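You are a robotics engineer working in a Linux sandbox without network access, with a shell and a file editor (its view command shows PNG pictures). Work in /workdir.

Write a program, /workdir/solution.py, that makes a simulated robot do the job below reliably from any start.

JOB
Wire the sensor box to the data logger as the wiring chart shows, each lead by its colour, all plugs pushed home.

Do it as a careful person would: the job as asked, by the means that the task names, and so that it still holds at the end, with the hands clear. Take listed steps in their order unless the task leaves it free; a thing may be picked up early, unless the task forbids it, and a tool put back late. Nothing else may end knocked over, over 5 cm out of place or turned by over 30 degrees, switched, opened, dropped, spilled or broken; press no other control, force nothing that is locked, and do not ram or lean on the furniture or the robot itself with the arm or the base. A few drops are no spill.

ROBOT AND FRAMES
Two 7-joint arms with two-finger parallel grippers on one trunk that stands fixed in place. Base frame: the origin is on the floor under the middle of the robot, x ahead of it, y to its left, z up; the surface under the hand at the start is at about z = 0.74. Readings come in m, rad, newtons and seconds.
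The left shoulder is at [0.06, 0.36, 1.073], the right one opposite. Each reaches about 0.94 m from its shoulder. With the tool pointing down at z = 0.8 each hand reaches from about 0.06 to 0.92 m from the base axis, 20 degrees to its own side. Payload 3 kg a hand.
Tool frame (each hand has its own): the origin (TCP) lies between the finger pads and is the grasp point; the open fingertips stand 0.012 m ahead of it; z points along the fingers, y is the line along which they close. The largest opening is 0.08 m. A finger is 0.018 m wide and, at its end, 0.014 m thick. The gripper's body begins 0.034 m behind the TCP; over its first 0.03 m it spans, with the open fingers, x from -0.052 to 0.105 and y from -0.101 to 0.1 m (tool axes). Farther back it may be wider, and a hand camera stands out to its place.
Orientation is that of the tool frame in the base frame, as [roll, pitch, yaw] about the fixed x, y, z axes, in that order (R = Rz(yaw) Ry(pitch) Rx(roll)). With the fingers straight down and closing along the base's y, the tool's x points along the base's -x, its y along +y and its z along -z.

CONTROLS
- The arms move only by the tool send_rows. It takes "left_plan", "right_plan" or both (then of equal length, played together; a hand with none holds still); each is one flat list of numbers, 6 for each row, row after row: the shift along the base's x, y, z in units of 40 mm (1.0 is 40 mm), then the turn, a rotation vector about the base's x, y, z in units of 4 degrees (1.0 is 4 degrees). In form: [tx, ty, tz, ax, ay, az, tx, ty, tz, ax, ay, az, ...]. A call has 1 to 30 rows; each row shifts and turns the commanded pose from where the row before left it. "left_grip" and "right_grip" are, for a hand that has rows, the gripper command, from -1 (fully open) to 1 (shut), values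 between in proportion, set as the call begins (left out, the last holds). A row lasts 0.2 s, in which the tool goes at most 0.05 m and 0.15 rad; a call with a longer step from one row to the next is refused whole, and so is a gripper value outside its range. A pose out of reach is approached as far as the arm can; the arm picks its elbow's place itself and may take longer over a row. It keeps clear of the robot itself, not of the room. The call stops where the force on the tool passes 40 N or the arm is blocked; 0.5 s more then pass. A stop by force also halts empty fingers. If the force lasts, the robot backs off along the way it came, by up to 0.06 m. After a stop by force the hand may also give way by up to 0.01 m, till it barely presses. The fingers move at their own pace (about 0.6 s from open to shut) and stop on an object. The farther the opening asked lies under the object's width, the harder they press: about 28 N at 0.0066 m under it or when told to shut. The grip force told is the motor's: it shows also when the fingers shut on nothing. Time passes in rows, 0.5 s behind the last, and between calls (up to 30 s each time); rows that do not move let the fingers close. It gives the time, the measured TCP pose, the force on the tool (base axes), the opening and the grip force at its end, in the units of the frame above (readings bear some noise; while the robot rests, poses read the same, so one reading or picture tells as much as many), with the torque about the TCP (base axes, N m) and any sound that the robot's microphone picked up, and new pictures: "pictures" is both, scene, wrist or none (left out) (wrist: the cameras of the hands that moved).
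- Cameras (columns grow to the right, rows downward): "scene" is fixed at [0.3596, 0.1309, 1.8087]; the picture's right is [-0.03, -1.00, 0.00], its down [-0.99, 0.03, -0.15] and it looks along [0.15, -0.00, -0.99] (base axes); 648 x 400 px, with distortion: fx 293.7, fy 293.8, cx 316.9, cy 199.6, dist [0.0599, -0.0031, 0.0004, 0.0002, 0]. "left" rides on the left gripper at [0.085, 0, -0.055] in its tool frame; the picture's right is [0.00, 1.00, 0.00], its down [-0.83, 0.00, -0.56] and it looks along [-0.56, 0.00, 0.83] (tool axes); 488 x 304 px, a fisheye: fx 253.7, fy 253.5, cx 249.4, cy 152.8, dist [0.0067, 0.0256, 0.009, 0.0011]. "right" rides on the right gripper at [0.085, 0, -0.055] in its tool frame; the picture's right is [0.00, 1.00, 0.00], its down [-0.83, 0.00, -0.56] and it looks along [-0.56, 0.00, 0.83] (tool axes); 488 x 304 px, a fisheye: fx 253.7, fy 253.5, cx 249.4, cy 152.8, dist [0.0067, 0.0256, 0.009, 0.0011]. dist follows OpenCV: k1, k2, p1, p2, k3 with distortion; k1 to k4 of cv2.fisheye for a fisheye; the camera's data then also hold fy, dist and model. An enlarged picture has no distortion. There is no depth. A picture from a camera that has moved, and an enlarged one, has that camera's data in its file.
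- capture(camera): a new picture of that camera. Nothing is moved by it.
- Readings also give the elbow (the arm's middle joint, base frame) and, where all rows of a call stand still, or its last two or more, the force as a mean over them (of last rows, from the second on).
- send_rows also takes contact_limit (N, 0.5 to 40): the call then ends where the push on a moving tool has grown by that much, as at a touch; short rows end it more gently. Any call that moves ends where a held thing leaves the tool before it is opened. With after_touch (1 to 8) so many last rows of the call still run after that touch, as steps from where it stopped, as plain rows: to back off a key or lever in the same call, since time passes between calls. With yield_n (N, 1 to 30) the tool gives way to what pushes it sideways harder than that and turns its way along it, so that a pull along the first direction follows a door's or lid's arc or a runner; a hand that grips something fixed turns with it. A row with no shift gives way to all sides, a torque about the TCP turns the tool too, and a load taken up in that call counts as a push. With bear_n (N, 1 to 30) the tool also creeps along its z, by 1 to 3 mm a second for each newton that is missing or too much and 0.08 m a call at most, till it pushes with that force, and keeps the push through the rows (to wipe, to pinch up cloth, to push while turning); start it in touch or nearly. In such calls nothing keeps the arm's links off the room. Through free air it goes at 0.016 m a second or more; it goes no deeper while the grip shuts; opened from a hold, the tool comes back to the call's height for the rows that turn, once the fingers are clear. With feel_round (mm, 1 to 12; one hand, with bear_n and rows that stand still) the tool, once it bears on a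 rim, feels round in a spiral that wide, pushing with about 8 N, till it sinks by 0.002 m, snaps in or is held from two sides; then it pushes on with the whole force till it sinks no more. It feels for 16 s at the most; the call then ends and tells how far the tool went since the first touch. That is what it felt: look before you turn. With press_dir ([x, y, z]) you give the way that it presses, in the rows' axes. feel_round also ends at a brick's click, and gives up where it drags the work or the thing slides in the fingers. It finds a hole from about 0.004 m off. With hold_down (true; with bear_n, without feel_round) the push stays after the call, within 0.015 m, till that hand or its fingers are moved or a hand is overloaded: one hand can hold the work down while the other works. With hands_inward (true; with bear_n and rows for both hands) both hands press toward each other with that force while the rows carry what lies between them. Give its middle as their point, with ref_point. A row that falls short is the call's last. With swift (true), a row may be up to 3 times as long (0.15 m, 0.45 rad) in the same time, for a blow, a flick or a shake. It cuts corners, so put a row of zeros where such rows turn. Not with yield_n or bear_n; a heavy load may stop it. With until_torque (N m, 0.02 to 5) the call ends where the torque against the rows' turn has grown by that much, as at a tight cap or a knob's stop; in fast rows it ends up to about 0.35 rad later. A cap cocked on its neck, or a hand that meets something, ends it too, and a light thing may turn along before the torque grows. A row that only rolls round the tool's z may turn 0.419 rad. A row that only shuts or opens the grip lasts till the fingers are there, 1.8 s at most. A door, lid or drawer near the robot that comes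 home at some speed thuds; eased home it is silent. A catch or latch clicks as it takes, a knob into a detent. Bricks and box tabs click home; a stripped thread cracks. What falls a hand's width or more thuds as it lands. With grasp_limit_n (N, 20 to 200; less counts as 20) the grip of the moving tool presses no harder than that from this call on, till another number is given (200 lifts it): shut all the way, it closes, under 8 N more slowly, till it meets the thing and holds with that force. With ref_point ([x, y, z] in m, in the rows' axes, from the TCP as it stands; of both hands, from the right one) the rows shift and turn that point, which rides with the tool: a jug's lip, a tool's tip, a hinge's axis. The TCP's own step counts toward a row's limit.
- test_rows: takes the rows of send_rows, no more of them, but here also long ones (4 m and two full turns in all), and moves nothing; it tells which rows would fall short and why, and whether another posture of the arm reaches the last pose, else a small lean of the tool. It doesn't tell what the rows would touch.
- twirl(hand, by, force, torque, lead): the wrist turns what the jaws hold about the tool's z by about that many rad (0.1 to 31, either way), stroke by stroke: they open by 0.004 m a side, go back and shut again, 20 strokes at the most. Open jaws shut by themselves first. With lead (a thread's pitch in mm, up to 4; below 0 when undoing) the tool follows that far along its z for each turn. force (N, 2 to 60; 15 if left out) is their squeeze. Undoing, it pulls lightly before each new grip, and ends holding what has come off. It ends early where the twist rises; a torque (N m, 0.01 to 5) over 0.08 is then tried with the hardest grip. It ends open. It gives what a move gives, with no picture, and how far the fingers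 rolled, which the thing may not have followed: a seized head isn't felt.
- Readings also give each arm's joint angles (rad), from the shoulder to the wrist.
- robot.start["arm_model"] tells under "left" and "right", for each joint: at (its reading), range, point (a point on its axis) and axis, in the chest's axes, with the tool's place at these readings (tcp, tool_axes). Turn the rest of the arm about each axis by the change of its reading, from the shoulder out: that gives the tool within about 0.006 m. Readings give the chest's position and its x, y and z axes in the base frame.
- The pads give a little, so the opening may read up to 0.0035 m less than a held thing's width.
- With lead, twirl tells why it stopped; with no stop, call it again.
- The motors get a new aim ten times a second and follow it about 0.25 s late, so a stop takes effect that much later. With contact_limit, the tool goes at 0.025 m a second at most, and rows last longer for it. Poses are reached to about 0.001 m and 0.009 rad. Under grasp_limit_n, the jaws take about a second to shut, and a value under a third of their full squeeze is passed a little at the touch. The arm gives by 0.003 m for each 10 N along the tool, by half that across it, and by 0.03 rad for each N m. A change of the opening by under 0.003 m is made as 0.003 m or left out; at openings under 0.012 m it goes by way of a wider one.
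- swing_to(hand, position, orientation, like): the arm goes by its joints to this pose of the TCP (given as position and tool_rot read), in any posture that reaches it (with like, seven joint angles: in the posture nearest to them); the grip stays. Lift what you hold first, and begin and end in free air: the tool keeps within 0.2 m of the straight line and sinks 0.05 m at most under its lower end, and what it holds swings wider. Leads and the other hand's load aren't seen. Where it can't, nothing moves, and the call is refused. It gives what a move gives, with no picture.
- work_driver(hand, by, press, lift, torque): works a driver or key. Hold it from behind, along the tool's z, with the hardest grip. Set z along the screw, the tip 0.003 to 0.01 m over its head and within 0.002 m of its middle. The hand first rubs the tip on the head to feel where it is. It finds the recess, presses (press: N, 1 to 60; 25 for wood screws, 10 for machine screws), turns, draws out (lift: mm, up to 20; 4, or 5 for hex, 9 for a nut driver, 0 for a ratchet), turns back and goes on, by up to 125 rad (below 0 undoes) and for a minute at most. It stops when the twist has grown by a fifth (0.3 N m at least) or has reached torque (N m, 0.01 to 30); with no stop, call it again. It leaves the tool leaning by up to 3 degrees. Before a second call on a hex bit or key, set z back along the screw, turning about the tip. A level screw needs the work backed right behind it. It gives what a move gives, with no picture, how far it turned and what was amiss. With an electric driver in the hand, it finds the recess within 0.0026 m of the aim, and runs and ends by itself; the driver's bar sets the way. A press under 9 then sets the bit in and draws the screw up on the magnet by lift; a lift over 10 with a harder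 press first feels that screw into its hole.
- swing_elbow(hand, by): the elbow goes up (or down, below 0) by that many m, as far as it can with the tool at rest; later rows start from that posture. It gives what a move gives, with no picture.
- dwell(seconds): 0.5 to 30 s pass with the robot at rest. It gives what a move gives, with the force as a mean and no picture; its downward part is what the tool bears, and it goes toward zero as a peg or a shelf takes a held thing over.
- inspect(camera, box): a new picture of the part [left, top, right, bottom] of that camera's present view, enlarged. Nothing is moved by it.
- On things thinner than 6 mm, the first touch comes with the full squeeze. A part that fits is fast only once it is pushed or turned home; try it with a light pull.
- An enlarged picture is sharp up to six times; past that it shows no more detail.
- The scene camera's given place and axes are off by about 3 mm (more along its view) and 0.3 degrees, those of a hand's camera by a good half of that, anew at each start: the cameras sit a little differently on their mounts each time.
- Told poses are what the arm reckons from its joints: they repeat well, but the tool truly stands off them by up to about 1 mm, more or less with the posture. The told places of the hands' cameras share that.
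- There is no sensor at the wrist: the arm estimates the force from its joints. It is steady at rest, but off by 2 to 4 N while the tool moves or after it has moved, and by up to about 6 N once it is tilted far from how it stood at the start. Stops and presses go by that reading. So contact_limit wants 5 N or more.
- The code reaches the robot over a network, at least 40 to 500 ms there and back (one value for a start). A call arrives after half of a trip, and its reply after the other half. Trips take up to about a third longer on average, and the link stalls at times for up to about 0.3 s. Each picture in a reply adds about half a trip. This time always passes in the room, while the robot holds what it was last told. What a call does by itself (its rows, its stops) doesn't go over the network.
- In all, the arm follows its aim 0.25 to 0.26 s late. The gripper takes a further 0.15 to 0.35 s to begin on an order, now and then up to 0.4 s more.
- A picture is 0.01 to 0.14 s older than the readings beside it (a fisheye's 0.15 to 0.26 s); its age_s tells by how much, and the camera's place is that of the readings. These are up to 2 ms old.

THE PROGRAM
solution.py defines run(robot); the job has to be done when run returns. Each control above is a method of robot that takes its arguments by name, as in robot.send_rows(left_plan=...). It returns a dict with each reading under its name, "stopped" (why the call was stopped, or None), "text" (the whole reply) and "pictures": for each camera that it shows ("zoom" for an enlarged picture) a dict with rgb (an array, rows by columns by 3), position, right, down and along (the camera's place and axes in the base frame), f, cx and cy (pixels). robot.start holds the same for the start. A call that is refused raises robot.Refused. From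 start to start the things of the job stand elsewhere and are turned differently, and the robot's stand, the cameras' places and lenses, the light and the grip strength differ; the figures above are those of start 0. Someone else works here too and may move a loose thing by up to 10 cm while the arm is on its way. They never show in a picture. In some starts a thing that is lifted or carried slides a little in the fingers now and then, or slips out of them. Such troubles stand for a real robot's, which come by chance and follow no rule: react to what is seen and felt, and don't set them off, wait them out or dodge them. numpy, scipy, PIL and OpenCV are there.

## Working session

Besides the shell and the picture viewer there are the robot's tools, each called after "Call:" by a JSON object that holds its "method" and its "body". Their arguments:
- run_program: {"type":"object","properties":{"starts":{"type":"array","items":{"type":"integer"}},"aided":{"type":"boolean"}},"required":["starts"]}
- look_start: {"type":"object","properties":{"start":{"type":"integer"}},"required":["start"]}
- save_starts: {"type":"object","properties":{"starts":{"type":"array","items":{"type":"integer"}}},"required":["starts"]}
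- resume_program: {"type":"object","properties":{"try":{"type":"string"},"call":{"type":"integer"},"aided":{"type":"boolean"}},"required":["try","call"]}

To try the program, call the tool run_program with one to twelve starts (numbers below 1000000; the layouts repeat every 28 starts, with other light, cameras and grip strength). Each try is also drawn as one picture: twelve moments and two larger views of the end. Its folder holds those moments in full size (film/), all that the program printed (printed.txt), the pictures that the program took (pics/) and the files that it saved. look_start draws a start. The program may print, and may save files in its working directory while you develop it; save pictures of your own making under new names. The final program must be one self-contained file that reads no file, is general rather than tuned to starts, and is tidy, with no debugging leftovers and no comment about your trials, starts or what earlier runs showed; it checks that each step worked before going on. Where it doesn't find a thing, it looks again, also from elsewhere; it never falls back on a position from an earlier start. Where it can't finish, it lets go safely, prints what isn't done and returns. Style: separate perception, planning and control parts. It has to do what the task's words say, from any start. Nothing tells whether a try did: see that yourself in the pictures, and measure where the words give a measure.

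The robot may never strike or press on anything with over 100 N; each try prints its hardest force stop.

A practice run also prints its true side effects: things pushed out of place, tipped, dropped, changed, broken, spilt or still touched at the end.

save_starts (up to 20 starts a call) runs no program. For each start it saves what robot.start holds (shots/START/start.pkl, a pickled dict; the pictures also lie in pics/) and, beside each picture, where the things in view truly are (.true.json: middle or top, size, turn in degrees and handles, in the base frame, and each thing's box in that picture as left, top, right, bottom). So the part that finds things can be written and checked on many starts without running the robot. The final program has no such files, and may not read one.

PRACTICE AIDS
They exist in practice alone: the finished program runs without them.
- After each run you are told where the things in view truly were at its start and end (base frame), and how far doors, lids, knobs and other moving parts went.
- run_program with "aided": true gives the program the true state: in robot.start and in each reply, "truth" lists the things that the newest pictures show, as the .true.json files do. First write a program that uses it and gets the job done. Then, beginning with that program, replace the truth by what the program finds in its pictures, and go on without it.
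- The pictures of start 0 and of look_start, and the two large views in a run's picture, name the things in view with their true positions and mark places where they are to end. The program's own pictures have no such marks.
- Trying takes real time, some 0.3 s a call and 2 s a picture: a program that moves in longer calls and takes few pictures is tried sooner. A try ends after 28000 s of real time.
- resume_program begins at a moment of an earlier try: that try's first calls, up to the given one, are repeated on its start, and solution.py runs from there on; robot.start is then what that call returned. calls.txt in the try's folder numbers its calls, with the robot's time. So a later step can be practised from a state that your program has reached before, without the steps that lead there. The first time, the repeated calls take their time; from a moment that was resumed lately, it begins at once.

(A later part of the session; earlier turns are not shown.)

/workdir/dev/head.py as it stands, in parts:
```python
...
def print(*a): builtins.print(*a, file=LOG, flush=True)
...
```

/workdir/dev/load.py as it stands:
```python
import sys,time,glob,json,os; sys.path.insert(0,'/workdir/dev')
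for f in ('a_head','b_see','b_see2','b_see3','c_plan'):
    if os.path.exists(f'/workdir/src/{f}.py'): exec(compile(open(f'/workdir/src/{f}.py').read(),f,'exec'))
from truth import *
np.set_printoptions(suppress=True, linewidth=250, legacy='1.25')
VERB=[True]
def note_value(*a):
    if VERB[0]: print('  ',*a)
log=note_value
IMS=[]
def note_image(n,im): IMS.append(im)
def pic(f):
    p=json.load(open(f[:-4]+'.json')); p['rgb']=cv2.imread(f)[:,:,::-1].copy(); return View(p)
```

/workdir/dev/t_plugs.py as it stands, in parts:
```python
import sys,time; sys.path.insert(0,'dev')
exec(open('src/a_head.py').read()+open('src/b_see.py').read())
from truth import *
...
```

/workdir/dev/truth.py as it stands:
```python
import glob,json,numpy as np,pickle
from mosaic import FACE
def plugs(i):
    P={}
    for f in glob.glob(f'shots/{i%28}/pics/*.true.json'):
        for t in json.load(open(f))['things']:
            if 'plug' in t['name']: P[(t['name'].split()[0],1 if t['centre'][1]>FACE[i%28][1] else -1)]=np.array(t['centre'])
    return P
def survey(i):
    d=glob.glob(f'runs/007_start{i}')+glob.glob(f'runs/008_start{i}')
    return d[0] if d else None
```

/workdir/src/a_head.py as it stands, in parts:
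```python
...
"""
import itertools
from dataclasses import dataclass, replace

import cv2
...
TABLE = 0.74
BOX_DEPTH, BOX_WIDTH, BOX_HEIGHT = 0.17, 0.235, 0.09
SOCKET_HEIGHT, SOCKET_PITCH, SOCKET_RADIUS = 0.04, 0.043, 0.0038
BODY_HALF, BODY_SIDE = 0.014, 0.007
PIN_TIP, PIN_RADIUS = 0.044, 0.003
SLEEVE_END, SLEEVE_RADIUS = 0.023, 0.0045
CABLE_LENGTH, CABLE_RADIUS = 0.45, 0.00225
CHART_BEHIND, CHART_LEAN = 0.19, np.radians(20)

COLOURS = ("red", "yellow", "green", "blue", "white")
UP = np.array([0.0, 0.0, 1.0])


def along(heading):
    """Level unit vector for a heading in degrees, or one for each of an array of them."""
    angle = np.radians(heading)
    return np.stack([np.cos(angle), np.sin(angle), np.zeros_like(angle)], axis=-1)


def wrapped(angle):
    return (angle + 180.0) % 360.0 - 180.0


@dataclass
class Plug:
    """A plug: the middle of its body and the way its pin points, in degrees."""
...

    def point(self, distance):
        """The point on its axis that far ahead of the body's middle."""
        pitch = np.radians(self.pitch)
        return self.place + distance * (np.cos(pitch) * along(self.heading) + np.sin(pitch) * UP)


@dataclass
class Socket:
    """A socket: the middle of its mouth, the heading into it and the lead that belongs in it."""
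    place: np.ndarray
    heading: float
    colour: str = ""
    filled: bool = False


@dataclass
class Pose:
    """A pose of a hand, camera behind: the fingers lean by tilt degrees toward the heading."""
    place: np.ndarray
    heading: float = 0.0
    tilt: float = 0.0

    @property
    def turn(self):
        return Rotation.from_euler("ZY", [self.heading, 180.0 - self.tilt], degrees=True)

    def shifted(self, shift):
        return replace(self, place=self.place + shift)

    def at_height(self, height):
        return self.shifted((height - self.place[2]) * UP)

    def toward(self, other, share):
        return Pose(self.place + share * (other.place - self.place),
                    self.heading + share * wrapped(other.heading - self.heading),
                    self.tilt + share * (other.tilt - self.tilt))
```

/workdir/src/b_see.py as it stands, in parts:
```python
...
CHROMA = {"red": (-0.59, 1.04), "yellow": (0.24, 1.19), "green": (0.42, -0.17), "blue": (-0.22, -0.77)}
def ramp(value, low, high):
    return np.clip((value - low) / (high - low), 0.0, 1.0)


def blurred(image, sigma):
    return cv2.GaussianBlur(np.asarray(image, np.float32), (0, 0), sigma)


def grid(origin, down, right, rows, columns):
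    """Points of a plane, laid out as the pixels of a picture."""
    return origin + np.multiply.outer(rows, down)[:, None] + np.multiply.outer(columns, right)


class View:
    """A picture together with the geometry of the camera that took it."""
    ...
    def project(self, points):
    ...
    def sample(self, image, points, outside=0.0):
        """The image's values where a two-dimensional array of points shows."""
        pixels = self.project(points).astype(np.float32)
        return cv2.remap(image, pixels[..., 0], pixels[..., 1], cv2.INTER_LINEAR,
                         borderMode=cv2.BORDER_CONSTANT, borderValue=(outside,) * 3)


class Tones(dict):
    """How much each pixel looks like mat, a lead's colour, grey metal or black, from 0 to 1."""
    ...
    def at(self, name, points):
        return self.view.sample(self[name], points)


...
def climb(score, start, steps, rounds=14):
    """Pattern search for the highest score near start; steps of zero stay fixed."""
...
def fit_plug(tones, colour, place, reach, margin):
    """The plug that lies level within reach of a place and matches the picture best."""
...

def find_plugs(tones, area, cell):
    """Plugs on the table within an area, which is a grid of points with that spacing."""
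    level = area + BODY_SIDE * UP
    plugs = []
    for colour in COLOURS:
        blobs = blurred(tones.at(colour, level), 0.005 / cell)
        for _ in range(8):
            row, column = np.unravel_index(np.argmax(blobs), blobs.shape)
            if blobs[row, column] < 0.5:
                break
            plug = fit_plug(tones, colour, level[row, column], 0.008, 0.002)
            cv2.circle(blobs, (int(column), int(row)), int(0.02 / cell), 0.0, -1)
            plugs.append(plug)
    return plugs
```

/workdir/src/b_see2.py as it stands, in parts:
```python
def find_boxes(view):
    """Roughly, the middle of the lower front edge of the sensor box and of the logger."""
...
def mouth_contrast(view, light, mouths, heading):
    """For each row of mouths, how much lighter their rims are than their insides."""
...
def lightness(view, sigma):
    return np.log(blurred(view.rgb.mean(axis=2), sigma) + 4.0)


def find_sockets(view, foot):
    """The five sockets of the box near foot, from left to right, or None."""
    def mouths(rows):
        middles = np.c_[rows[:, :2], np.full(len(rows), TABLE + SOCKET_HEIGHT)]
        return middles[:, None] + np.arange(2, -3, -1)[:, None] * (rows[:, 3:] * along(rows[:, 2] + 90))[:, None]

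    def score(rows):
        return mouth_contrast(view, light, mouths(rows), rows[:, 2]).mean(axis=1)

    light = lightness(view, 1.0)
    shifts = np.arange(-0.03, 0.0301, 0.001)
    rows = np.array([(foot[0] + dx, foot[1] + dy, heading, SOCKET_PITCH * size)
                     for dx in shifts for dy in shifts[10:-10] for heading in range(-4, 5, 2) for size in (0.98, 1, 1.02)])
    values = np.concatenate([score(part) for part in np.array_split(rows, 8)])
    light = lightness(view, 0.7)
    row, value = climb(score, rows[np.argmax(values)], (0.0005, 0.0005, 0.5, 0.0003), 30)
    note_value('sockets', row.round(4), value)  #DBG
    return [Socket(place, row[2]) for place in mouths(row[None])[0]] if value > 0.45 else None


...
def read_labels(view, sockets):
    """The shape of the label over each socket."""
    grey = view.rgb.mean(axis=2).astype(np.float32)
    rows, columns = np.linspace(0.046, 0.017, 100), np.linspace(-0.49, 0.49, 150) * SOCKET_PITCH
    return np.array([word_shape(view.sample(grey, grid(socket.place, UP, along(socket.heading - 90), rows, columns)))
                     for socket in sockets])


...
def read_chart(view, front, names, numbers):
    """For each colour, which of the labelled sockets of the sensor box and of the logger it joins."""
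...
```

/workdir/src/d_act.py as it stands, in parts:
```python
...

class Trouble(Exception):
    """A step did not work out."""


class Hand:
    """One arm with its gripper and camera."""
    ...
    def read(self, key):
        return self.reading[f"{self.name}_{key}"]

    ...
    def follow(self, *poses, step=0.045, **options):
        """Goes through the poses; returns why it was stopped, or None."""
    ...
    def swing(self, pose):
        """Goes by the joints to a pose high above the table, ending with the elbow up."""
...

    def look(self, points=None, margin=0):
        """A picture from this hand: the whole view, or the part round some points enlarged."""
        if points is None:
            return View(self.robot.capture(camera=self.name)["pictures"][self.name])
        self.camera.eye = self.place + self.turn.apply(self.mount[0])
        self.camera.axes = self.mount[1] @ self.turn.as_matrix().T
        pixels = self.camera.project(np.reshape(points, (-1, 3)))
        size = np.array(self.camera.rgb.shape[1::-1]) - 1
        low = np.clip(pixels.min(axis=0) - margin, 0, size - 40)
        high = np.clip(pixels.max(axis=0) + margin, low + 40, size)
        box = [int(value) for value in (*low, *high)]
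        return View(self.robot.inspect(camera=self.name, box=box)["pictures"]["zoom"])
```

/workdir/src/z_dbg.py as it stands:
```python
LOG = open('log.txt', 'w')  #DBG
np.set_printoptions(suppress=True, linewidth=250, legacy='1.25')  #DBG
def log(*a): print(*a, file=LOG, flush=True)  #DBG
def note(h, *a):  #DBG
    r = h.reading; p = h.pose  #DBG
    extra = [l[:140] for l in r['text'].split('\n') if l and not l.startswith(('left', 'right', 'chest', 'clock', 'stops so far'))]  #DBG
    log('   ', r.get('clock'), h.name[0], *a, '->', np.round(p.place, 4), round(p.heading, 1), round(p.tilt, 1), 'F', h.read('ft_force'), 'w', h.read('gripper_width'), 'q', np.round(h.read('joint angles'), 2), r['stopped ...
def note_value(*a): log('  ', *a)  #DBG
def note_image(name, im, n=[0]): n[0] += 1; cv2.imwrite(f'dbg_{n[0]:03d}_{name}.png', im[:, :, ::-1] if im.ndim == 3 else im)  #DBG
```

```bash
cd /workdir; python3 - <<'E'
s=open('src/a_head.py').read()
s=s.replace('''import itertools
from dataclasses''','''import itertools
from collections import Counter
from dataclasses''')
s=s.replace('''SLEEVE_END, SLEEVE_RADIUS = 0.023, 0.0045
CABLE_LENGTH, CABLE_RADIUS = 0.45, 0.00225
''','''SLEEVE_END, SLEEVE_RADIUS = 0.023, 0.0039
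CABLE_LENGTH = 0.47
BAY_HALF = 0.345
''')
s=s.replace('''UP = np.array([0.0, 0.0, 1.0])
''','''UP = np.array([0.0, 0.0, 1.0])
CELL = 0.002
''')
s=s.replace('''@dataclass
class Plug:''','''def block(place, heading, behind, ahead, half_width, top):
    """The corners of an upright block that stands on the table."""
    foot = np.array([place[0], place[1], 0.0])
    return np.array([foot + x * along(heading) + y * along(heading + 90) + z * UP
                     for x in (-behind, ahead) for y in (-half_width, half_width) for z in (TABLE, top)])


@dataclass(eq=False)
class Plug:''')
s=s.replace('''    def point(self, distance):
        """The point on its axis that far ahead of the body's middle."""
        pitch = np.radians(self.pitch)
        return self.place + distance * (np.cos(pitch) * along(self.heading) + np.sin(pitch) * UP)


@dataclass
class Socket:''','''    @property
    def corners(self):
        return block(self.place, self.heading, SLEEVE_END, PIN_TIP, BODY_SIDE, self.place[2] + BODY_SIDE)

    def point(self, distance):
        """The point on its axis that far ahead of the body's middle."""
        pitch = np.radians(self.pitch)
        return self.place + distance * (np.cos(pitch) * along(self.heading) + np.sin(pitch) * UP)


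@dataclass(eq=False)
class Socket:''')
s=s.replace('''    filled: bool = False

''','''    filled: bool = False

    @property
    def plug(self):
        """Its plug as it sits when it is home."""
        return Plug(self.colour, self.place - BODY_HALF * along(self.heading), self.heading)


class Bench:
    """What stands fixed: the two boxes with their rows of sockets, and the table before them."""

    def __init__(self, rows):
        self.rows = rows
        self.sockets = rows[0] + rows[1]
        self.front = np.mean([socket.place for socket in self.sockets], axis=0) - SOCKET_HEIGHT * UP
        self.boxes = [block(row[2].place, row[2].heading, 0, BOX_DEPTH, BOX_WIDTH / 2, TABLE + BOX_HEIGHT)
                      for row in rows]
        self.area = grid(self.front, [1, 0, 0], [0, 1, 0], np.arange(-0.4, 0.2, CELL), np.arange(-0.5, 0.5, CELL))

    @property
    def seated(self):
        return [socket.plug for socket in self.sockets if socket.filled]

    def cells(self, points):
        """The row and the column of the area's cell under each point."""
        cells = np.rint((np.asarray(points)[..., :2] - self.area[0, 0, :2]) / CELL).astype(int)
        return tuple(np.moveaxis(np.clip(cells, 0, np.subtract(self.area.shape[:2], 1)), -1, 0))


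@dataclass
class Scene:
    """What lies on the table: loose plugs, and for each cell the height of other things and its bareness."""
    plugs: list
    clutter: np.ndarray
    bare: np.ndarray

''')
g='''def grid(origin, down, right, rows, columns):
    """Points of a plane, laid out as the pixels of a picture."""
    return origin + np.multiply.outer(rows, down)[:, None] + np.multiply.outer(columns, right)


'''
s=s.replace('def block(',g+'def block(')
open('src/a_head.py','w').write(s)
s=open('src/b_see.py').read()
s=s.replace(g,'')
s=s[:s.index('def find_plugs(')]+'''def find_plugs(tones, area):
    """Whatever looks somewhat like a plug on an area of the table."""
    level = area + BODY_SIDE * UP
    plugs = []
    for colour in COLOURS:
        blobs = blurred(tones.at(colour, level), 0.005 / CELL)
        for _ in range(8):
            row, column = np.unravel_index(np.argmax(blobs), blobs.shape)
            if blobs[row, column] < 0.5:
                break
            plugs.append(fit_plug(tones, colour, level[row, column], 0.008, 0.002))
            cv2.circle(blobs, (int(column), int(row)), int(0.02 / CELL), 0.0, -1)
    return plugs
'''
open('src/b_see.py','w').write(s)
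s=open('src/b_see2.py').read()
s=s.replace('''    shifts = np.arange(-0.03, 0.0301, 0.001)''','''    shifts = np.arange(-0.03, 0.0301, 0.001)''').replace('shifts[10:-10]','shifts')
open('src/b_see2.py','w').write(s)
E
cat dev/t_plugs.py
cat > src/b_see3.py <<'E'


def silhouettes(view, blocks):
    """A picture that is 1 where any of the blocks shows."""
    mask = np.zeros(view.rgb.shape[:2], np.float32)
    for corners in blocks:
        cv2.fillConvexPoly(mask, cv2.convexHull(np.rint(view.project(corners)).astype(np.int32)), 1.0)
    return cv2.dilate(mask, np.ones((7, 7), np.uint8))


def find_clutter(solid):
    """A generous height for each thing on a map of where something stands."""
    mask = cv2.morphologyEx((solid > 0.5).astype(np.uint8), cv2.MORPH_OPEN, np.ones((5, 5), np.uint8))
    _, labels, stats, _ = cv2.connectedComponentsWithStats(mask)
    heights = np.minimum(1.2 * CELL * stats[:, 2:4].max(axis=1), 0.15)
    return np.where(labels > 0, heights[labels], 0.0).astype(np.float32)


def read_scene(views, bench):
    """The scene from a picture of the left half of the table and one of the right half."""
    offset = bench.area - bench.front
    solid, bare = np.zeros((2, *offset.shape[:2]), np.float32)
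    plugs = []
    for side, view in zip((1, -1), views):
        tones = Tones(view, np.linalg.norm(view.eye - bench.front))
        fixed = silhouettes(view, bench.boxes)
        for colour in COLOURS:
            tones[colour] *= 1 - fixed
        columns = np.abs(side * offset[0, :, 1] - 0.18) < 0.2
        rows = offset[:, 0, 0] < 0.06
        seated = [view.project(plug.place) for plug in bench.seated]
        found = [plug for plug in find_plugs(tones, bench.area[rows][:, columns]) if plug.score > 0.45
                 and all(np.linalg.norm(view.project(plug.place) - pixel) > 0.035 * view.focal[0] for pixel in seated)]
        plugs += found
        known = np.maximum(fixed, silhouettes(view, [p.corners for p in bench.seated + found if not 0 < p.score < 0.62]))
        flat = np.max([tones.at(colour, bench.area) for colour in CHROMA], axis=0) * (np.abs(offset[..., 1]) < BAY_HALF)
        half = side * offset[..., 1] >= 0
        bare[half] = tones.at("mat", bench.area)[half]
        solid[half] = (1 - bare - flat - view.sample(known, bench.area))[half]
    on_table = (bare[:, np.abs(offset[0, :, 1]) < BAY_HALF].mean(axis=1) > 0.3).cumsum() > 4
    solid[~on_table] = 0
    plugs.sort(key=lambda plug: -plug.score)
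    distinct = [plug for index, plug in enumerate(plugs)
                if all(np.linalg.norm(plug.place - other.place) > 0.012 for other in plugs[:index])]
    return Scene(distinct, find_clutter(solid), bare)


def outline(eye):
    """Points of a plug's outline as seen from eye, and their outward directions, in the plug's own axes."""
    half, rounding = np.array([BODY_HALF, BODY_SIDE, BODY_SIDE]), 0.0015
    marks = []
    for axis, signs in itertools.product(range(3), itertools.product((1, -1), repeat=2)):
        way, corner = np.eye(3)[axis], np.insert(signs, axis, 0)
        if np.count_nonzero(corner * eye > half) == 1:
            outward = np.cross(way, eye - corner * half)
            outward *= np.sign(outward @ corner) / np.linalg.norm(outward)
            shares = (-0.9, -0.6, -0.3, 0, 0.3, 0.6, 0.9) if axis != 1 or corner[0] > 0 else (-0.95, -0.75, 0.75, 0.95)
            marks += [((corner + share * way) * (half - rounding) + rounding * outward, outward) for share in shares]
    level = np.cross([1.0, 0, 0], eye)
    level /= np.linalg.norm(level)
    high, beyond = np.cross(level, [1.0, 0, 0]), np.cross(level, eye) / np.linalg.norm(eye)
    for angle in np.linspace(0, np.pi, 9):
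        outward = np.cos(angle) * level + np.sin(angle) * high
        marks.append(([-BODY_HALF, 0, 0] + SLEEVE_RADIUS * outward, outward))
        outward = np.cos(angle) * level - np.sin(angle) * beyond
        marks.append(([PIN_TIP - PIN_RADIUS, 0, 0] + PIN_RADIUS * outward, outward))
    for outward in (level, -level):
        marks += [([-BODY_HALF - back, 0, 0] + (SLEEVE_RADIUS - back / 8) * outward, outward) for back in (0.003, 0.006)]
        marks += [([x, 0, 0] + PIN_RADIUS * outward, outward) for x in (0.035, 0.038)]
    return np.array(marks).transpose(1, 0, 2)


def fit_outline(view, guess, reach):
    """The plug whose outline lies best on a picture's edges, within reach (ahead, left, up, heading, pitch) of a guess."""
    axes = Rotation.from_euler("ZY", [guess.heading, -guess.pitch], degrees=True)
    points, outward = outline(axes.inv().apply(view.eye - guess.place))
    scale = view.focal[0] / np.linalg.norm(view.eye - guess.place)

    def score(changes):
        turns = (axes * Rotation.from_euler("ZY", changes[:, 3:] * [1, -1], degrees=True)).as_matrix()
        places = guess.place + axes.apply(changes[:, :3])
        inside, outside = (view.sample(log, places[:, None] + (points + gap * outward) @ turns.transpose(0, 2, 1))
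                           for gap in (-margin, margin))
        step = np.linalg.norm(inside - outside, axis=2)
        return (step / (step + 0.3)).mean(axis=1)

    steps = np.array([0.001, 0.0007, 0.0007, 2.0, 3.0]) * (np.array(reach) > 0)
    changes = np.array(list(itertools.product(*[np.arange(-(far // step), far // step + 1) * step if step else [0]
                                                for far, step in zip(reach, steps)])))
    margin = 0.0007
    log = np.log(blurred(view.rgb, margin * scale / 2) + 8.0)
    values = np.concatenate([score(part) for part in np.array_split(changes, len(changes) // 2000 + 1)])
    starts = changes[np.argsort(-values)[:4]]
    margin = max(0.0003, 1.2 / scale)
    log = np.log(blurred(view.rgb, margin * scale / 2) + 8.0)
    change, value = max((climb(score, start, steps / 2) for start in starts), key=lambda result: result[1])
    return Plug(guess.colour, guess.place + axes.apply(change[:3]), guess.heading + change[3],
                guess.pitch + change[4], value)


def find_mouth(view, socket):
    """Where a socket's mouth shows in a picture from close by, or None."""
    def score(places):
        return mouth_contrast(view, light, places[:, None], np.full(len(places), socket.heading))[:, 0]

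    light = lightness(view, 2.0)
    places = grid(socket.place, [1, 0, 0], [0, 1, 0], np.arange(-0.02, 0.02, 0.001), np.arange(-0.008, 0.008, 0.0004))
    places = places.reshape(-1, 3)
    place, value = climb(score, places[np.argmax(score(places))], (0.0005, 0.0002, 0))
    note_value('mouth', (place - socket.place).round(4), round(float(value), 2))  #DBG
    return place if value > 0.3 else None
E
cat > /tmp/t.py <<'E'
exec(open('dev/load.py').read())
def draw(v,p):
    ax=Rotation.from_euler("ZY",[p.heading,-p.pitch],degrees=True)
    pts,_=outline(ax.inv().apply(v.eye-p.place)); im=v.rgb.copy()
    for u in v.project(p.place+ax.apply(pts)): cv2.circle(im,tuple(int(x) for x in np.rint(u)),2,(255,0,255),-1)
    return im
ims=[]
for n,tcp,h in (('a3',(0.4207,0.3327,0.7569),90),('b1',(0.51,0.2257,0.7898),0),('c1',(0.5348,0.2259,0.7895),0)):
    d=pickle.load(open(f'runs/012_start0/{n}.pkl','rb')); d=d[0] if not isinstance(d,dict) else d; v=View(d)
    g=Plug('white',np.array(tcp)+0.0045*along(h)-0.01*UP,h); t=time.time()
    p=fit_outline(v,g,(0.008,0.004,0,2,0) if n=='a3' else (0.004,0.003,0.004,2,9)); 
    print(n,Rotation.from_euler('z',-h,degrees=True).apply(p.place-g.place).round(4),p.heading,p.pitch,p.score,time.time()-t)
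    p=fit_outline(v,p,(1e-4,)*5)
    print(n,Rotation.from_euler('z',-h,degrees=True).apply(p.place-g.place).round(4),p.heading,p.pitch,p.score,time.time()-t, p.point(PIN_TIP))
    if n=='b1': print(find_mouth(v,Socket(np.array([0.585,0.2255,0.78]),0)))
    ims.append(draw(v,p))
cv2.imwrite('v/m.png',cv2.resize(np.hstack(ims)[:,:,::-1],None,fx=0.8,fy=0.8,interpolation=cv2.INTER_AREA))
E
python3 /tmp/t.py
```

```text
import sys,time; sys.path.insert(0,'dev')
exec(open('src/a_head.py').read()+open('src/b_see.py').read())
from truth import *
good=[];bad=[]
t=time.time()
for i in range(28):
    d=survey(i)
    if not d: continue
    fx,cy=FACE[i]
    for h,s in (('left',1),('right',-1)):
        v=View(pickle.load(open(f'{d}/b_{h}.pkl','rb'))[0]); T=Tones(v,0.4)
        area=grid(np.array([fx,cy,.74]),[-1,0,0],[0,s,0],np.arange(-.05,.3,.002),np.arange(0,.37,.002))
        P=find_plugs(T,area,.002); TR=plugs(i)
        for p in P:
            q=TR.get((p.colour,s))
            e=None if q is None else (p.point(.0105)-q)[:2]*1e3
            sc=plug_scores(T,p.colour,np.array([[*p.place,p.heading,0]]),.002)[0]
            (good if e is not None and np.hypot(*e)<8 else bad).append((round(p.score,2),i,h[0],p.colour,np.round([fx-p.place[0],p.place[1]-cy],3).tolist(),round(p.heading),np.round(sc,2).tolist(),None if e is None else e.round(1).tolist()))
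print(time.time()-t,len(good),len(bad))
for g in sorted(good)[:14]: print(g)
print('bad')
for g in sorted(bad)[::-1][:16]: print(g)
E=np.array([g[-1] for g in good]); print(E.mean(0),E.std(0))
a3 [-0.0003 -0.0014  0.    ] 90.109375 0.0 0.64362913 0.03692460060119629
a3 [ 0.003  -0.0014 -0.0016] 90.109375 0.75 0.699668 0.07717728614807129 [0.4219934  0.38416489 0.74590094]
b1 [ 0.0029 -0.0013 -0.0002] 0.34375 10.453125 0.65951604 0.3862183094024658
b1 [ 0.003  -0.0013 -0.0002] 0.28125 10.4296875 0.65871954 0.4312005043029785 [0.56073976 0.22462244 0.78754379]
   mouth [-0.0024 -0.0009  0.    ] 0.97
[0.58261523 0.22459453 0.78      ]
c1 [ 0.0041 -0.0014 -0.0028] 0.421875 3.09375 0.7497005 0.4161956310272217
c1 [ 0.0043 -0.0014 -0.0028] 0.421875 3.12890625 0.74857557 0.4601435661315918 [0.58748619 0.22484095 0.77906829]
```

View /workdir/v/m.png

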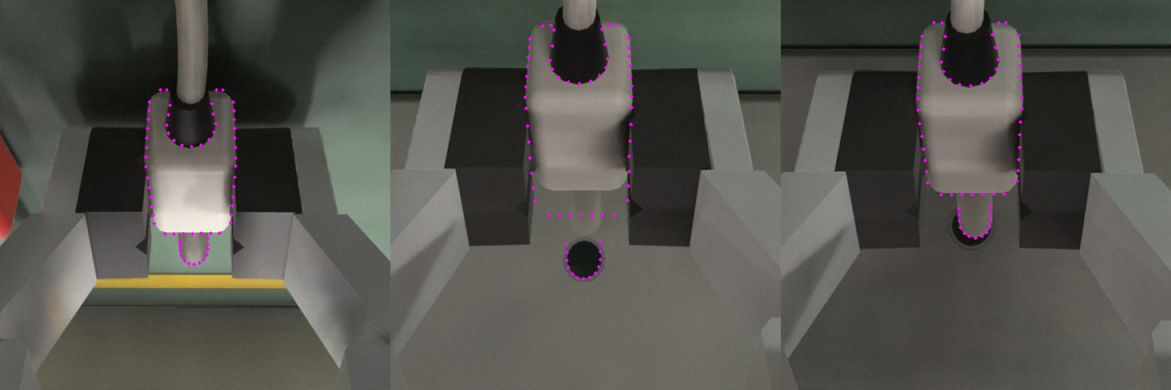

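```bash
cd /workdir; cat > src/c_plan.py <<'E'


# ---------------------------------------------------------------- planning

@dataclass(frozen=True)
class Grip:
    """A way to take a plug: the hand's turn from the plug's heading, its tilt, and what goes with these."""
    turn: float
    tilt: float
    opening: float
    width: float
    behind: float
    gap: float
    cost: float

    def pose(self, plug):
        tilt = np.radians(self.tilt)
        height = self.gap - BODY_SIDE + 0.012 * np.cos(tilt) + 0.009 * np.sin(tilt)
        heading = wrapped(plug.heading + self.turn)
        return Pose(plug.place - self.behind * along(heading) + height * UP, heading, self.tilt)


# Only the square grip can push a plug home. The others, over its corners or its ends, only shift it.
SQUARE = Grip(0, 12, 0.024, 0.0135, 0.0045, 0.004, 0.0)
GRIPS = [SQUARE, replace(SQUARE, turn=180),
         *(Grip(turn, 12, 0.046, 0.0295, 0.002, 0.004, 0.2) for turn in (52, -52, 128, -128)),
         *(Grip(turn, tilt, 0.037, 0.027, behind, 0.009, cost) for turn in (90, -90)
           for tilt, behind, cost in ((22, 0.005, 0.5), (12, 0.003, 0.6), (28, 0.007, 0.7)))]


@dataclass
class Move:
    """Take a plug and carry it along a path: to a socket if there is one, else to a better place."""
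    hand: str
    plug: Plug
    grip: Grip
    path: list
    socket: Socket = None
    cost: float = 0.0

    @property
    def kind(self):
        return self.plug.colour, self.hand, self.grip


def hand_shape(opening):
    """Points on the underside of a hand, in its tool frame: fingers, palm, camera, casing and wrist."""
    fingers = [(x, side * (opening / 2 + share * thickness), z) for side in (1, -1) for share in (0, 0.5, 1)
               for x in (-0.009, 0, 0.009) for z, thickness in ((0.012, 0.014), (0.002, 0.016), (-0.01, 0.02), (-0.028, 0.034))]
    palm = [(x, y, z) for y in np.linspace(-0.101, 0.101, 17)
            for x, z in ((-0.03, -0.046), (-0.013, -0.035), (0, -0.035), (0.013, -0.035), (0.03, -0.046))]
    camera = itertools.product(np.linspace(0.074, 0.112, 4), np.linspace(-0.02, 0.02, 4), [-0.048])
    casing = itertools.product((-0.052, -0.04), (-0.016, 0, 0.016), (-0.043, -0.06, -0.082))
    wrist = [radius * along(angle) + depth * UP for angle in range(0, 360, 15)
             for radius, depth in ((0.05, -0.09), (0.1, -0.15), (0.14, -0.16))]
    return np.array([*fingers, *palm, *camera, *casing, *wrist])


def strain(side, shoulder, pose):
    """How near an arm comes to its limits at a pose; from about 1 on it may not get there."""
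    wrist = pose.place - shoulder - 0.207 * np.sin(np.radians(pose.tilt)) * along(pose.heading)
    reach = np.hypot(*wrist[:2])
    roll = wrapped(side * (pose.heading - np.degrees(np.arctan2(wrist[1], wrist[0]))) + 45) - 45
    excess = ((0.38 - reach) / 0.12, (reach - 0.68) / 0.11, (roll - 70) / 42, (-roll - 150) / 50)
    return float(np.square(np.maximum(excess, 0)).sum())


def between(poses, count=6):
    return [start.toward(end, share) for start, end in zip(poses, poses[1:]) for share in np.linspace(0, 1, count)]


def dragged(plug, point):
    """Where a loose plug ends when the far end of its cable is taken to a point."""
    tail = plug.point(-SLEEVE_END)
    pull = (point - tail) * [1, 1, 0]
    excess = np.linalg.norm(pull) - CABLE_LENGTH
    if excess <= 0:
        return plug
    away = np.degrees(np.arctan2(-pull[1], -pull[0]))
    heading = plug.heading + min(excess / 0.06, 1) * wrapped(away - plug.heading)
    return replace(plug, place=tail - excess * along(away) + SLEEVE_END * along(heading), heading=heading)


def inspection_pose(socket):
    """From here the hand's camera sees the held pin against the mat, and the socket beyond it."""
    return Pose(socket.place - 0.16 * along(socket.heading) + 0.03 * UP, socket.heading, 0.0)


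class Planner:
    """Chooses the next move for a scene."""

    def __init__(self, bench, scene, shoulders, failures):
        self.bench, self.scene, self.shoulders, self.failures = bench, scene, shoulders, failures
        self.shapes = {opening: hand_shape(opening) for opening in {grip.opening for grip in GRIPS}}
        fixed = np.zeros_like(scene.clutter)
        for corners in bench.boxes:
            self.raise_block(fixed, corners)
        self.standing = np.maximum(self.widened(fixed, 0.004), self.widened(scene.clutter, 0.008))
        self.reliefs = {plug: self.relief_without(plug) for plug in scene.plugs}

    @staticmethod
    def widened(heights, margin):
        size = 2 * round(margin / CELL) + 1
        return cv2.dilate(heights, cv2.getStructuringElement(cv2.MORPH_ELLIPSE, (size, size)))

    def raise_block(self, heights, corners):
        hull = cv2.convexHull(np.array(self.bench.cells(corners)[::-1], np.int32).T)
        cv2.fillConvexPoly(heights, hull, float(corners[:, 2].max() - TABLE))

    def relief_without(self, plug):
        """The height over the table of everything but this plug, with a margin."""
        heights = np.zeros_like(self.standing)
        for other in self.scene.plugs + self.bench.seated:
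            if other is not plug:
                self.raise_block(heights, other.corners)
        return np.maximum(self.standing, self.widened(heights, 0.002))

    def above(self, plug, points):
        return bool((points[:, 2] > TABLE + 0.001 + self.reliefs[plug][self.bench.cells(points)]).all())

    def fits(self, plug, grip, place):
        """Whether the open hand has room for a grip on a plug when that lies as place does."""
        pose = grip.pose(place)
        return self.above(plug, pose.place + pose.turn.apply(self.shapes[grip.opening]))

    def grips(self, plug, place=None):
        return [grip for grip in GRIPS if self.fits(plug, grip, place or plug)]

    def route(self, plug, grip, stations, lowest):
        """The lowest clear path that lifts a plug and takes it over the stations, or None."""
        start = grip.pose(plug)
        held = start.turn.inv().apply([plug.point(x) - BODY_SIDE * UP - start.place for x in (-0.02, 0, 0.02, 0.044)])
        shape = np.vstack([self.shapes[grip.opening], held])
        for height, turn_late in itertools.product((lowest, lowest + 0.03, 0.88, 0.92), (False, True)):
            path = [pose.at_height(height) for pose in (start, *stations)]
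            if turn_late:
                path.insert(-1, replace(path[-2], place=path[-1].place))
            if all(self.above(plug, pose.place + pose.turn.apply(shape)) for pose in between(path, 12)):
                return path + [stations[-1]]
        return None

    def cheapest(self, plug, grip, path, socket=None):
        """The move along a path by the arm that suits it better."""
        poses = between([grip.pose(plug), *path]) + ([SQUARE.pose(socket.plug)] if socket else [])
        moves = [Move(name, plug, grip, path, socket) for name in self.shoulders]
        for move, side in zip(moves, (1, -1)):
            crossing = max(0.0, -side * plug.place[1])
            move.cost = (max(strain(side, self.shoulders[move.hand], pose) for pose in poses)
                         + 0.3 * crossing + grip.cost + 0.6 * self.failures[move.kind])
        return min(moves, key=lambda move: move.cost)

    def insertion(self, plug, socket):
        """The move that takes a plug straight to its socket, or None."""
        path = self.fits(plug, SQUARE, plug) and self.route(plug, SQUARE, [inspection_pose(socket)], 0.81)
        return self.cheapest(plug, SQUARE, path, socket) if path else None

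    def places(self, plug, socket, partner):
        """Bare places where a plug could be laid for the square grip, with their costs, best first."""
        front, other_end = self.bench.front, partner.point(-SLEEVE_END)
        table = np.array(list(itertools.product(np.arange(0.07, 0.25, 0.01), np.arange(-0.28, 0.281, 0.02),
                                                np.arange(-90, 91, 15.0))))
        points, headings = front + np.c_[-table[:, 0], table[:, 1], np.full(len(table), BODY_SIDE)], table[:, 2]
        ahead, beside = along(headings), along(headings + 90)
        footprint = [*itertools.product((-0.014, -0.004, 0.006), np.linspace(-0.024, 0.024, 9)),
                     *itertools.product(np.arange(0.012, 0.05, 0.006), (-0.006, 0, 0.006))]
        covered = np.mean([1 - self.scene.bare[self.bench.cells(points + x * ahead + y * beside)]
                           for x, y in footprint], axis=0)
        cable = other_end - points + SLEEVE_END * ahead
        span = np.linalg.norm(cable[:, :2], axis=1)
        costs = (6 * covered + 2 * np.linalg.norm(points - plug.place, axis=1) + np.abs(wrapped(headings - plug.heading)) / 300
                 + np.abs(points[:, 1] - socket.place[1]) + ramp(np.einsum("ij,ij->i", cable, ahead) / span, -0.5, 1)
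                 + 15 * np.maximum(span - CABLE_LENGTH + 0.04, 0))
        usable = np.linalg.norm(points - plug.place, axis=1) > 0.02
        if partner not in self.scene.plugs:
            usable &= span < CABLE_LENGTH - 0.05
        for index in np.argsort(costs):
            place = replace(plug, place=points[index], heading=headings[index])
            rough = [replace(place, place=place.place + [0.008, 0, 0], heading=place.heading + turn) for turn in (-10, 10)]
            if usable[index] and all(self.fits(plug, SQUARE, pose) for pose in (place, *rough)):
                yield place, costs[index]

    def shift(self, plug, socket, partner, detours=((),)):
        """The move that lays a plug where the square grip has room, by way of one of the detours, or None."""
        moves = []
        places = list(itertools.islice(self.places(plug, socket, partner), 25))
        for grip in self.grips(plug):
            for rank, detour in enumerate(detours):
                stations = [grip.pose(replace(plug, place=point + SLEEVE_END * along(plug.heading))) for point in detour]
                for place, cost in itertools.islice((p for p in places if self.fits(plug, grip, p[0])), 5):
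                    path = self.route(plug, grip, [*stations, grip.pose(place)], 0.79)
                    if path:
                        moves.append(self.cheapest(plug, grip, path))
                        later = min(max(strain(side, shoulder, SQUARE.pose(pose)) for pose in (place, socket.plug))
                                    for side, shoulder in zip((1, -1), self.shoulders.values()))
                        moves[-1].cost += cost + later + 0.1 * rank
        return min(moves, key=lambda move: move.cost, default=None)

    def tug(self, plug, socket, stuck):
        """The move that draws a stuck plug into the open by the plug at its cable's other end, or None."""
        tail = stuck.point(-SLEEVE_END)
        side = np.sign(plug.place[1] - stuck.place[1])
        points = [tail + (CABLE_LENGTH + pull) * along(side * angle)
                  for pull in (0.05, 0.08, 0.11) for angle in (115, 125, 105, 135, 145)]
        points = [point for point in points if point[0] > 0.27 and abs(point[1] - self.bench.front[1]) < 0.42]
        useful = [point for point in points if any(grip.cost < 0.7 for grip in self.grips(stuck, dragged(stuck, point)))]
        detours = [[point] for point in useful[:4] or points[-1:]]
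        return self.shift(plug, socket, dragged(stuck, detours[0][0]), detours) if detours else None

    def move_for(self, colour):
        """The next move for one lead, or None."""
        plugs = sorted((plug for plug in self.scene.plugs if plug.colour == colour), key=lambda plug: -plug.place[1])
        sockets = [socket for socket in self.bench.sockets if socket.colour == colour]
        ends = list(zip(plugs, (socket for socket in sockets if not socket.filled),
                        plugs[::-1] if len(plugs) == 2 else [socket.plug for socket in sockets if socket.filled]))
        if not ends:
            return None
        moves = [self.insertion(plug, socket) for plug, socket, _ in ends]
        awkward = [end for end, move in zip(ends, moves) if move is None or move.cost > 1.1]
        shifts = [self.shift(*end) for end in awkward]
        stuck = [end[0] for end, move, shift in zip(awkward, (m for m in moves if m is None or m.cost > 1.1), shifts)
                 if move is None and shift is None]
        if stuck:
            free = [(plug, socket) for plug, socket, _ in ends if plug not in stuck]
            return self.tug(*free[0], stuck[0]) if free else None
        return min(filter(None, shifts), key=lambda move: move.cost, default=None) or min(moves, key=lambda move: move.cost)

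    def next_move(self):
        """A begun lead comes first, then one whose sockets overhang no other plug, then the nearest."""
        def rank(colour):
            sockets = [socket for socket in self.bench.sockets if socket.colour == colour]
            overhung = sum(socket.place[0] - plug.place[0] < 0.13 and abs(socket.place[1] - plug.place[1]) < 0.075
                           for socket in sockets for plug in self.scene.plugs if plug.colour != colour)
            nearest = max((plug.place[0] for plug in self.scene.plugs if plug.colour == colour), default=0)
            return not any(socket.filled for socket in sockets), overhung, -nearest

        return next(filter(None, map(self.move_for, sorted(COLOURS, key=rank))), None)
E
cat > src/e_job.py <<'E'


def run(robot):
    job = Job(robot)
    job.survey()
    scene = job.look_over()
    import pickle
    pickle.dump(dict(rows=[[(s.place, s.heading, s.colour) for s in r] for r in job.bench.rows], views=[v.__dict__ for v in job.views]), open('scene.pkl', 'wb'))
    print([(s.colour[0]) for s in job.bench.sockets], job.bench.front.round(3), len(scene.plugs), round(min(p.score for p in scene.plugs), 2))


class Job:
    """The whole task, step by step."""

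    def __init__(self, robot):
        self.robot = robot
        self.hands = {name: Hand(robot, name) for name in ("left", "right")}
        self.active = None
        self.bench = None
        self.failures = Counter()

    def bring(self, name, pose):
        """Takes one hand to a pose over the work, after the other has made room."""
        for hand in self.hands.values():
            if hand.name != name and self.active in (None, hand.name):
                hand.park()
        self.active = name
        hand = self.hands[name]
        hand.rise()
        hand.swing(pose.at_height(max(pose.place[2], SAFE_HEIGHT)))
        if pose.place[2] < SAFE_HEIGHT:
            hand.follow(pose)
        return hand

    def locate_boxes(self):
        for name, x, y in (("left", 0.42, 0.04), ("right", 0.52, -0.15), ("left", 0.52, 0.25), ("right", 0.35, 0.0)):
            feet = find_boxes(self.bring(name, Pose(np.array([x, y, 1.1]), 0, 12)).look())
            if feet:
                return feet
        raise Trouble("the boxes were not found")

    def study_box(self, name, foot):
        """The sockets of the box near foot and the shapes of their labels."""
        for shift in ([0, 0, 0], [0.03, 0.01, 0], [-0.04, -0.01, 0]):
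            hand = self.bring(name, Pose(foot + shift + [-0.07, 0, 0.17], 0, 12))
            view = hand.look([foot + shift + [0, y, z] for y in (-0.135, 0.135) for z in (0.02, 0.095)])
            sockets = find_sockets(view, foot + shift)
            if sockets:
                return sockets, read_labels(view, sockets)
        raise Trouble("the sockets were not found")

    def survey(self):
        """Finds the sockets and learns from the chart which lead belongs in each."""
        feet = self.locate_boxes()
        (sensor, names), (logger, numbers) = (self.study_box(name, foot) for name, foot in zip(self.hands, feet))
        self.bench = Bench([sensor, logger])
        front = self.bench.front
        for name, shift, tilt in (("right", 0, 30), ("left", 0.1, 35), ("right", -0.1, 35)):
            hand = self.bring(name, Pose(front + [-0.1, shift, 0.38], 0, tilt))
            view = hand.look([front + [x, y, z] for x, z in ((0.22, 0.09), (0.33, 0.39)) for y in (-0.32, 0.32)])
            wiring = read_chart(view, front, names, numbers)
            if wiring:
                for colour, (channel, number) in wiring.items():
                    sensor[channel].colour = logger[number].colour = colour
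                return
        raise Trouble("the chart could not be read")

    def look_over(self, shift=0.0):
        """The scene on the table, seen from over its middle or from that far to the left."""
        front = self.bench.front
        hand = self.bring(self.active, Pose(front + [-0.13, shift, 0.367], 0, -13))
        views = [hand.look([front + [x, side * y, 0] for x in (-0.33, 0.06) for y in (-0.03, 0.48)]) for side in (1, -1)]
        self.views = views  #DBG
        return read_scene(views, self.bench)
E
python3 - <<'E'
s=open('src/d_act.py').read()
s=s.replace('''class Trouble(''','''SAFE_HEIGHT = 0.97


class Trouble(''')
s=s.replace('''    def look(self''','''    def rise(self):
        """Goes straight up until the hand is over everything on the table."""
        if self.place[2] < SAFE_HEIGHT - 0.01:
            self.follow(self.pose.at_height(SAFE_HEIGHT))

    def park(self):
        self.rise()
        self.swing(Pose(np.array([0.38, 0.52 * self.side, 1.12]), 20 * self.side, -15))

    def look(self''')
open('src/d_act.py','w').write(s)
E
cat > dev/build.sh <<'E'
#!/bin/bash
cd /workdir
if [ "$1" = final ]; then cat src/a_head.py src/b_see.py src/b_see2.py src/b_see3.py src/c_plan.py src/d_act.py src/e_job.py | grep -v '#DBG' > solution.py
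else cat src/a_head.py src/z_dbg.py src/b_see.py src/b_see2.py src/b_see3.py src/c_plan.py src/d_act.py src/e_job.py $1 > solution.py; fi
python3 -m py_compile solution.py && wc -l solution.py
E
chmod +x dev/build.sh; dev/build.sh
```

```text
951 solution.py
```

Call:
{"method": "run_program", "body": {"starts": [10,22,3]}}

```text
start 10: the program ran to its end; ended at 26 s after 20 calls; force stops 0; side effects: none; picture: runs/015_start10/film.png
truly, at the start (base frame, m): red lead middle [0.502, -0.05, 0.743]; red plug middle [0.501, 0.209, 0.747], turned -93.0 degrees; red plug middle [0.503, -0.308, 0.747], turned -86.0 degrees; yellow lead middle [0.277, -0.103, 0.743]; yellow plug middle [0.288, 0.155, 0.747], turned -94.0 degrees; yellow plug middle [0.266, -0.362, 0.747], turned -88.0 degrees; white lead middle [0.399, -0.084, 0.743]; white plug middle [0.4, 0.174, 0.747], turned -70.0 degrees; white plug middle [0.399, -0.343, 0.747], turned -87.0 degrees; green lead middle [0.458, -0.067, 0.743]; green plug middle [0.463, 0.191, 0.747], turned -78.0 degrees; green plug middle [0.453, -0.325, 0.747], turned -84.0 degrees; blue lead middle [0.309, -0.02, 0.743]; blue plug middle [0.302, 0.238, 0.747], turned -81.0 degrees; blue plug middle [0.317, -0.279, 0.747], turned -83.0 degrees; long roller middle [0.419, -0.427, 0.758], turned -90.0 degrees
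truly, at the end (base frame, m): red lead middle [0.502, -0.05, 0.743]; red plug middle [0.501, 0.209, 0.747], turned -93.0 degrees; red plug middle [0.503, -0.308, 0.747], turned -86.0 degrees; yellow lead middle [0.277, -0.103, 0.743]; yellow plug middle [0.288, 0.155, 0.747], turned -94.0 degrees; yellow plug middle [0.266, -0.362, 0.747], turned -88.0 degrees; white lead middle [0.399, -0.084, 0.743]; white plug middle [0.4, 0.174, 0.747], turned -70.0 degrees; white plug middle [0.399, -0.343, 0.747], turned -87.0 degrees; green lead middle [0.458, -0.067, 0.743]; green plug middle [0.463, 0.191, 0.747], turned -78.0 degrees; green plug middle [0.453, -0.325, 0.747], turned -84.0 degrees; blue lead middle [0.309, -0.02, 0.743]; blue plug middle [0.302, 0.238, 0.747], turned -81.0 degrees; blue plug middle [0.317, -0.279, 0.747], turned -83.0 degrees; long roller middle [0.419, -0.487, 0.758], turned -90.0 degrees
['r', 'y', 'w', 'g', 'b', 'y', 'g', 'r', 'b', 'w'] [ 0.534 -0.06   0.74 ] 11 0.48

start 22: the program ran to its end; ended at 27 s after 20 calls; force stops 0; side effects: none; picture: runs/015_start22/film.png
truly, at the start (base frame, m): red lead middle [0.728, -0.093, 0.745]; red plug middle [0.717, 0.166, 0.747], turned -172.0 degrees; red plug middle [0.721, -0.353, 0.747], turned -5.0 degrees; yellow lead middle [0.489, 0.017, 0.743]; yellow plug middle [0.498, 0.275, 0.747], turned -93.0 degrees; yellow plug middle [0.481, -0.241, 0.747], turned -88.0 degrees; white lead middle [0.605, -0.011, 0.743]; white plug middle [0.602, 0.247, 0.747], turned -70.0 degrees; white plug middle [0.608, -0.27, 0.747], turned -86.0 degrees; green lead middle [0.683, 0.026, 0.743]; green plug middle [0.667, 0.281, 0.747], turned -81.0 degrees; green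 plug middle [0.708, -0.229, 0.747], turned -88.0 degrees; blue lead middle [0.544, -0.039, 0.743]; blue plug middle [0.547, 0.22, 0.747], turned -83.0 degrees; blue plug middle [0.542, -0.297, 0.747], turned -85.0 degrees; dropping funnel middle [0.58, 0.369, 0.808], turned 180.0 degrees
truly, at the end (base frame, m): red lead middle [0.728, -0.093, 0.745]; red plug middle [0.717, 0.166, 0.747], turned -172.0 degrees; red plug middle [0.721, -0.353, 0.747], turned -5.0 degrees; yellow lead middle [0.489, 0.017, 0.743]; yellow plug middle [0.498, 0.275, 0.747], turned -93.0 degrees; yellow plug middle [0.481, -0.241, 0.747], turned -88.0 degrees; white lead middle [0.605, -0.011, 0.743]; white plug middle [0.602, 0.247, 0.747], turned -70.0 degrees; white plug middle [0.608, -0.27, 0.747], turned -86.0 degrees; green lead middle [0.683, 0.026, 0.743]; green plug middle [0.667, 0.281, 0.747], turned -81.0 degrees; green plug middle [0.708, -0.229, 0.747], turned -88.0 degrees; blue lead middle [0.544, -0.039, 0.743]; blue plug middle [0.547, 0.22, 0.747], turned -83.0 degrees; blue plug middle [0.542, -0.297, 0.747], turned -85.0 degrees; long roller middle [0.499, -0.497, 0.758], turned -90.0 degrees
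['r', 'y', 'w', 'g', 'b', 'y', 'g', 'r', 'b', 'w'] [ 0.733 -0.011  0.74 ] 12 0.45

start 3: the program ran to its end; ended at 34 s after 23 calls; force stops 0; side effects: none; picture: runs/015_start3/film.png
truly, at the start (base frame, m): red lead middle [0.614, 0.107, 0.743]; red plug middle [0.571, 0.353, 0.747], turned -82.0 degrees; red plug middle [0.667, -0.137, 0.747], turned -139.0 degrees; yellow lead middle [0.42, 0.1, 0.743]; yellow plug middle [0.412, 0.359, 0.747], turned -90.0 degrees; yellow plug middle [0.428, -0.158, 0.747], turned -84.0 degrees; white lead middle [0.528, 0.09, 0.743]; white plug middle [0.523, 0.348, 0.747], turned -69.0 degrees; white plug middle [0.533, -0.169, 0.747], turned -86.0 degrees; green lead middle [0.644, 0.081, 0.743]; green plug middle [0.66, 0.338, 0.747], turned -87.0 degrees; green plug middle [0.617, -0.172, 0.747], turned -107.0 degrees; blue lead middle [0.462, 0.112, 0.743]; blue plug middle [0.46, 0.371, 0.747], turned -82.0 degrees; blue plug middle [0.465, -0.146, 0.747], turned -84.0 degrees; coil condenser middle [0.65, 0.473, 0.819], turned -180.0 degrees
truly, at the end (base frame, m): red lead middle [0.614, 0.107, 0.743]; red plug middle [0.571, 0.353, 0.747], turned -82.0 degrees; red plug middle [0.667, -0.137, 0.747], turned -139.0 degrees; yellow lead middle [0.42, 0.1, 0.743]; yellow plug middle [0.412, 0.359, 0.747], turned -90.0 degrees; yellow plug middle [0.428, -0.158, 0.747], turned -84.0 degrees; white lead middle [0.528, 0.09, 0.743]; white plug middle [0.523, 0.348, 0.747], turned -69.0 degrees; white plug middle [0.533, -0.169, 0.747], turned -86.0 degrees; green lead middle [0.644, 0.081, 0.743]; green plug middle [0.66, 0.338, 0.747], turned -87.0 degrees; green plug middle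 [0.617, -0.172, 0.747], turned -107.0 degrees; blue lead middle [0.462, 0.112, 0.743]; blue plug middle [0.46, 0.371, 0.747], turned -82.0 degrees; blue plug middle [0.465, -0.146, 0.747], turned -84.0 degrees; dropping funnel middle [0.53, 0.469, 0.808], turned -180.0 degrees
['r', 'y', 'w', 'g', 'b', 'y', 'g', 'r', 'b', 'w'] [0.685 0.09  0.74 ] 11 0.45
```

```bash
cd /workdir; grep -v -e swing -e rows runs/015_start3/log.txt | cut -c1-200; cat > dev/t_scene.py <<'E'
exec(open('dev/load.py').read())
def loadscene(f):
    d=pickle.load(open(f,'rb')); B=Bench([[Socket(*s) for s in r] for r in d['rows']]); V=[]
    for x in d['views']: v=View.__new__(View); v.__dict__.update(x); V.append(v)
    return B,V
def oldscene(i):
    fx,cy=FACE[i]
    B=Bench([[Socket(np.array([fx,cy+s*.137+(2-k)*.043,.78]),0,dict(r='red',y='yellow',w='white',g='green',b='blue')[c]) for k,c in enumerate(cs)] for s,cs in ((1,'rywgb'),(-1,'ygrbw'))])
    return B,[View(pickle.load(open(f'{survey(i)}/b_{h}.pkl','rb'))[0]) for h in ('left','right')]
RGB=dict(red=(255,40,40),yellow=(255,230,0),green=(0,220,60),blue=(60,120,255),white=(255,255,255))
def render(B,V,S,moves=()):
    off=B.area-B.front
    im=np.where((off[...,1]>0)[...,None],V[0].sample(V[0].rgb,B.area),V[1].sample(V[1].rgb,B.area)).astype(float)
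    im[...,0]+=np.minimum(S.clutter*2500,150); im=np.clip(im,0,255).astype(np.uint8)
    px=lambda p:tuple(int(x) for x in B.cells(p)[::-1])
    for p in S.plugs: cv2.arrowedLine(im,px(p.place),px(p.point(.05)),(255,0,255) if p.score>.62 else (0,255,255),1,tipLength=.2)
    for m in moves:
        if m is None: continue
        P=[m.grip.pose(m.plug)]+m.path
        for a,b in zip(P,P[1:]): cv2.line(im,px(a.place),px(b.place),RGB[m.plug.colour],1)
        for a in (P[0],P[-1]): cv2.line(im,px(a.place-.03*along(a.heading+90)),px(a.place+.03*along(a.heading+90)),(0,0,0),2)
    return np.ascontiguousarray(im[::-1,::-1][60:275])
if __name__=='__main__':
    ims=[]
    for i in (10,22,3):
        B,V=loadscene(f'runs/015_start{i}/scene.pkl'); t=time.time(); S=read_scene(V,B); print(time.time()-t,[(p.colour[0],round(float(p.score),2)) for p in S.plugs])
        ims+=[render(B,V,S),cv2.resize(np.hstack([V[0].rgb,V[1].rgb]),(430,215),interpolation=cv2.INTER_AREA)]
    cv2.imwrite('v/m.png',np.vstack([np.hstack(ims[k:k+2]) for k in (0,2,4)])[:,:,::-1])
E
python3 dev/t_scene.py
```

```text
   boxes [0.68  0.225 0.74 ] [ 0.685 -0.05   0.74 ] 0.99293727 0.58341396
   sockets [0.6842 0.2258 0.239  0.0433] 0.83214456
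   sockets [ 0.6848 -0.0467  0.312   0.0423] 0.6803659
   chart 2 [[0.15, 0.01, -0.22, -0.01, 0.03], [-0.03, 0.95, -0.02, -0.14, 0.19], [0.02, 0.06, 0.91, 0.03, 0.12], [-0.04, 0.03, 0.15, 0.66, -0.04], [-0.02, 0.13, 0.12, -0.07, 0.94]] [[0.08, 0.59, 0.97,
   chart 2 [[0.88, 0.03, 0.0, 0.07, 0.08], [-0.03, 0.96, -0.03, -0.13, 0.17], [0.02, 0.07, 0.91, 0.03, 0.13], [-0.03, 0.03, 0.13, 0.71, -0.04], [-0.04, 0.13, 0.12, -0.08, 0.93]] [[0.14, 0.63, 0.98, 0.
0.9556498527526855 [('b', 0.98), ('y', 0.97), ('w', 0.96), ('y', 0.94), ('r', 0.92), ('b', 0.91), ('g', 0.89), ('r', 0.88), ('w', 0.87), ('g', 0.85), ('w', 0.48)]
1.0296859741210938 [('y', 0.96), ('b', 0.94), ('y', 0.93), ('r', 0.93), ('b', 0.91), ('w', 0.86), ('r', 0.84), ('g', 0.79), ('g', 0.79), ('w', 0.64), ('w', 0.62), ('w', 0.45)]
1.025022268295288 [('b', 0.97), ('w', 0.96), ('y', 0.95), ('b', 0.95), ('y', 0.95), ('r', 0.94), ('r', 0.91), ('g', 0.86), ('g', 0.84), ('w', 0.84), ('w', 0.45)]
```

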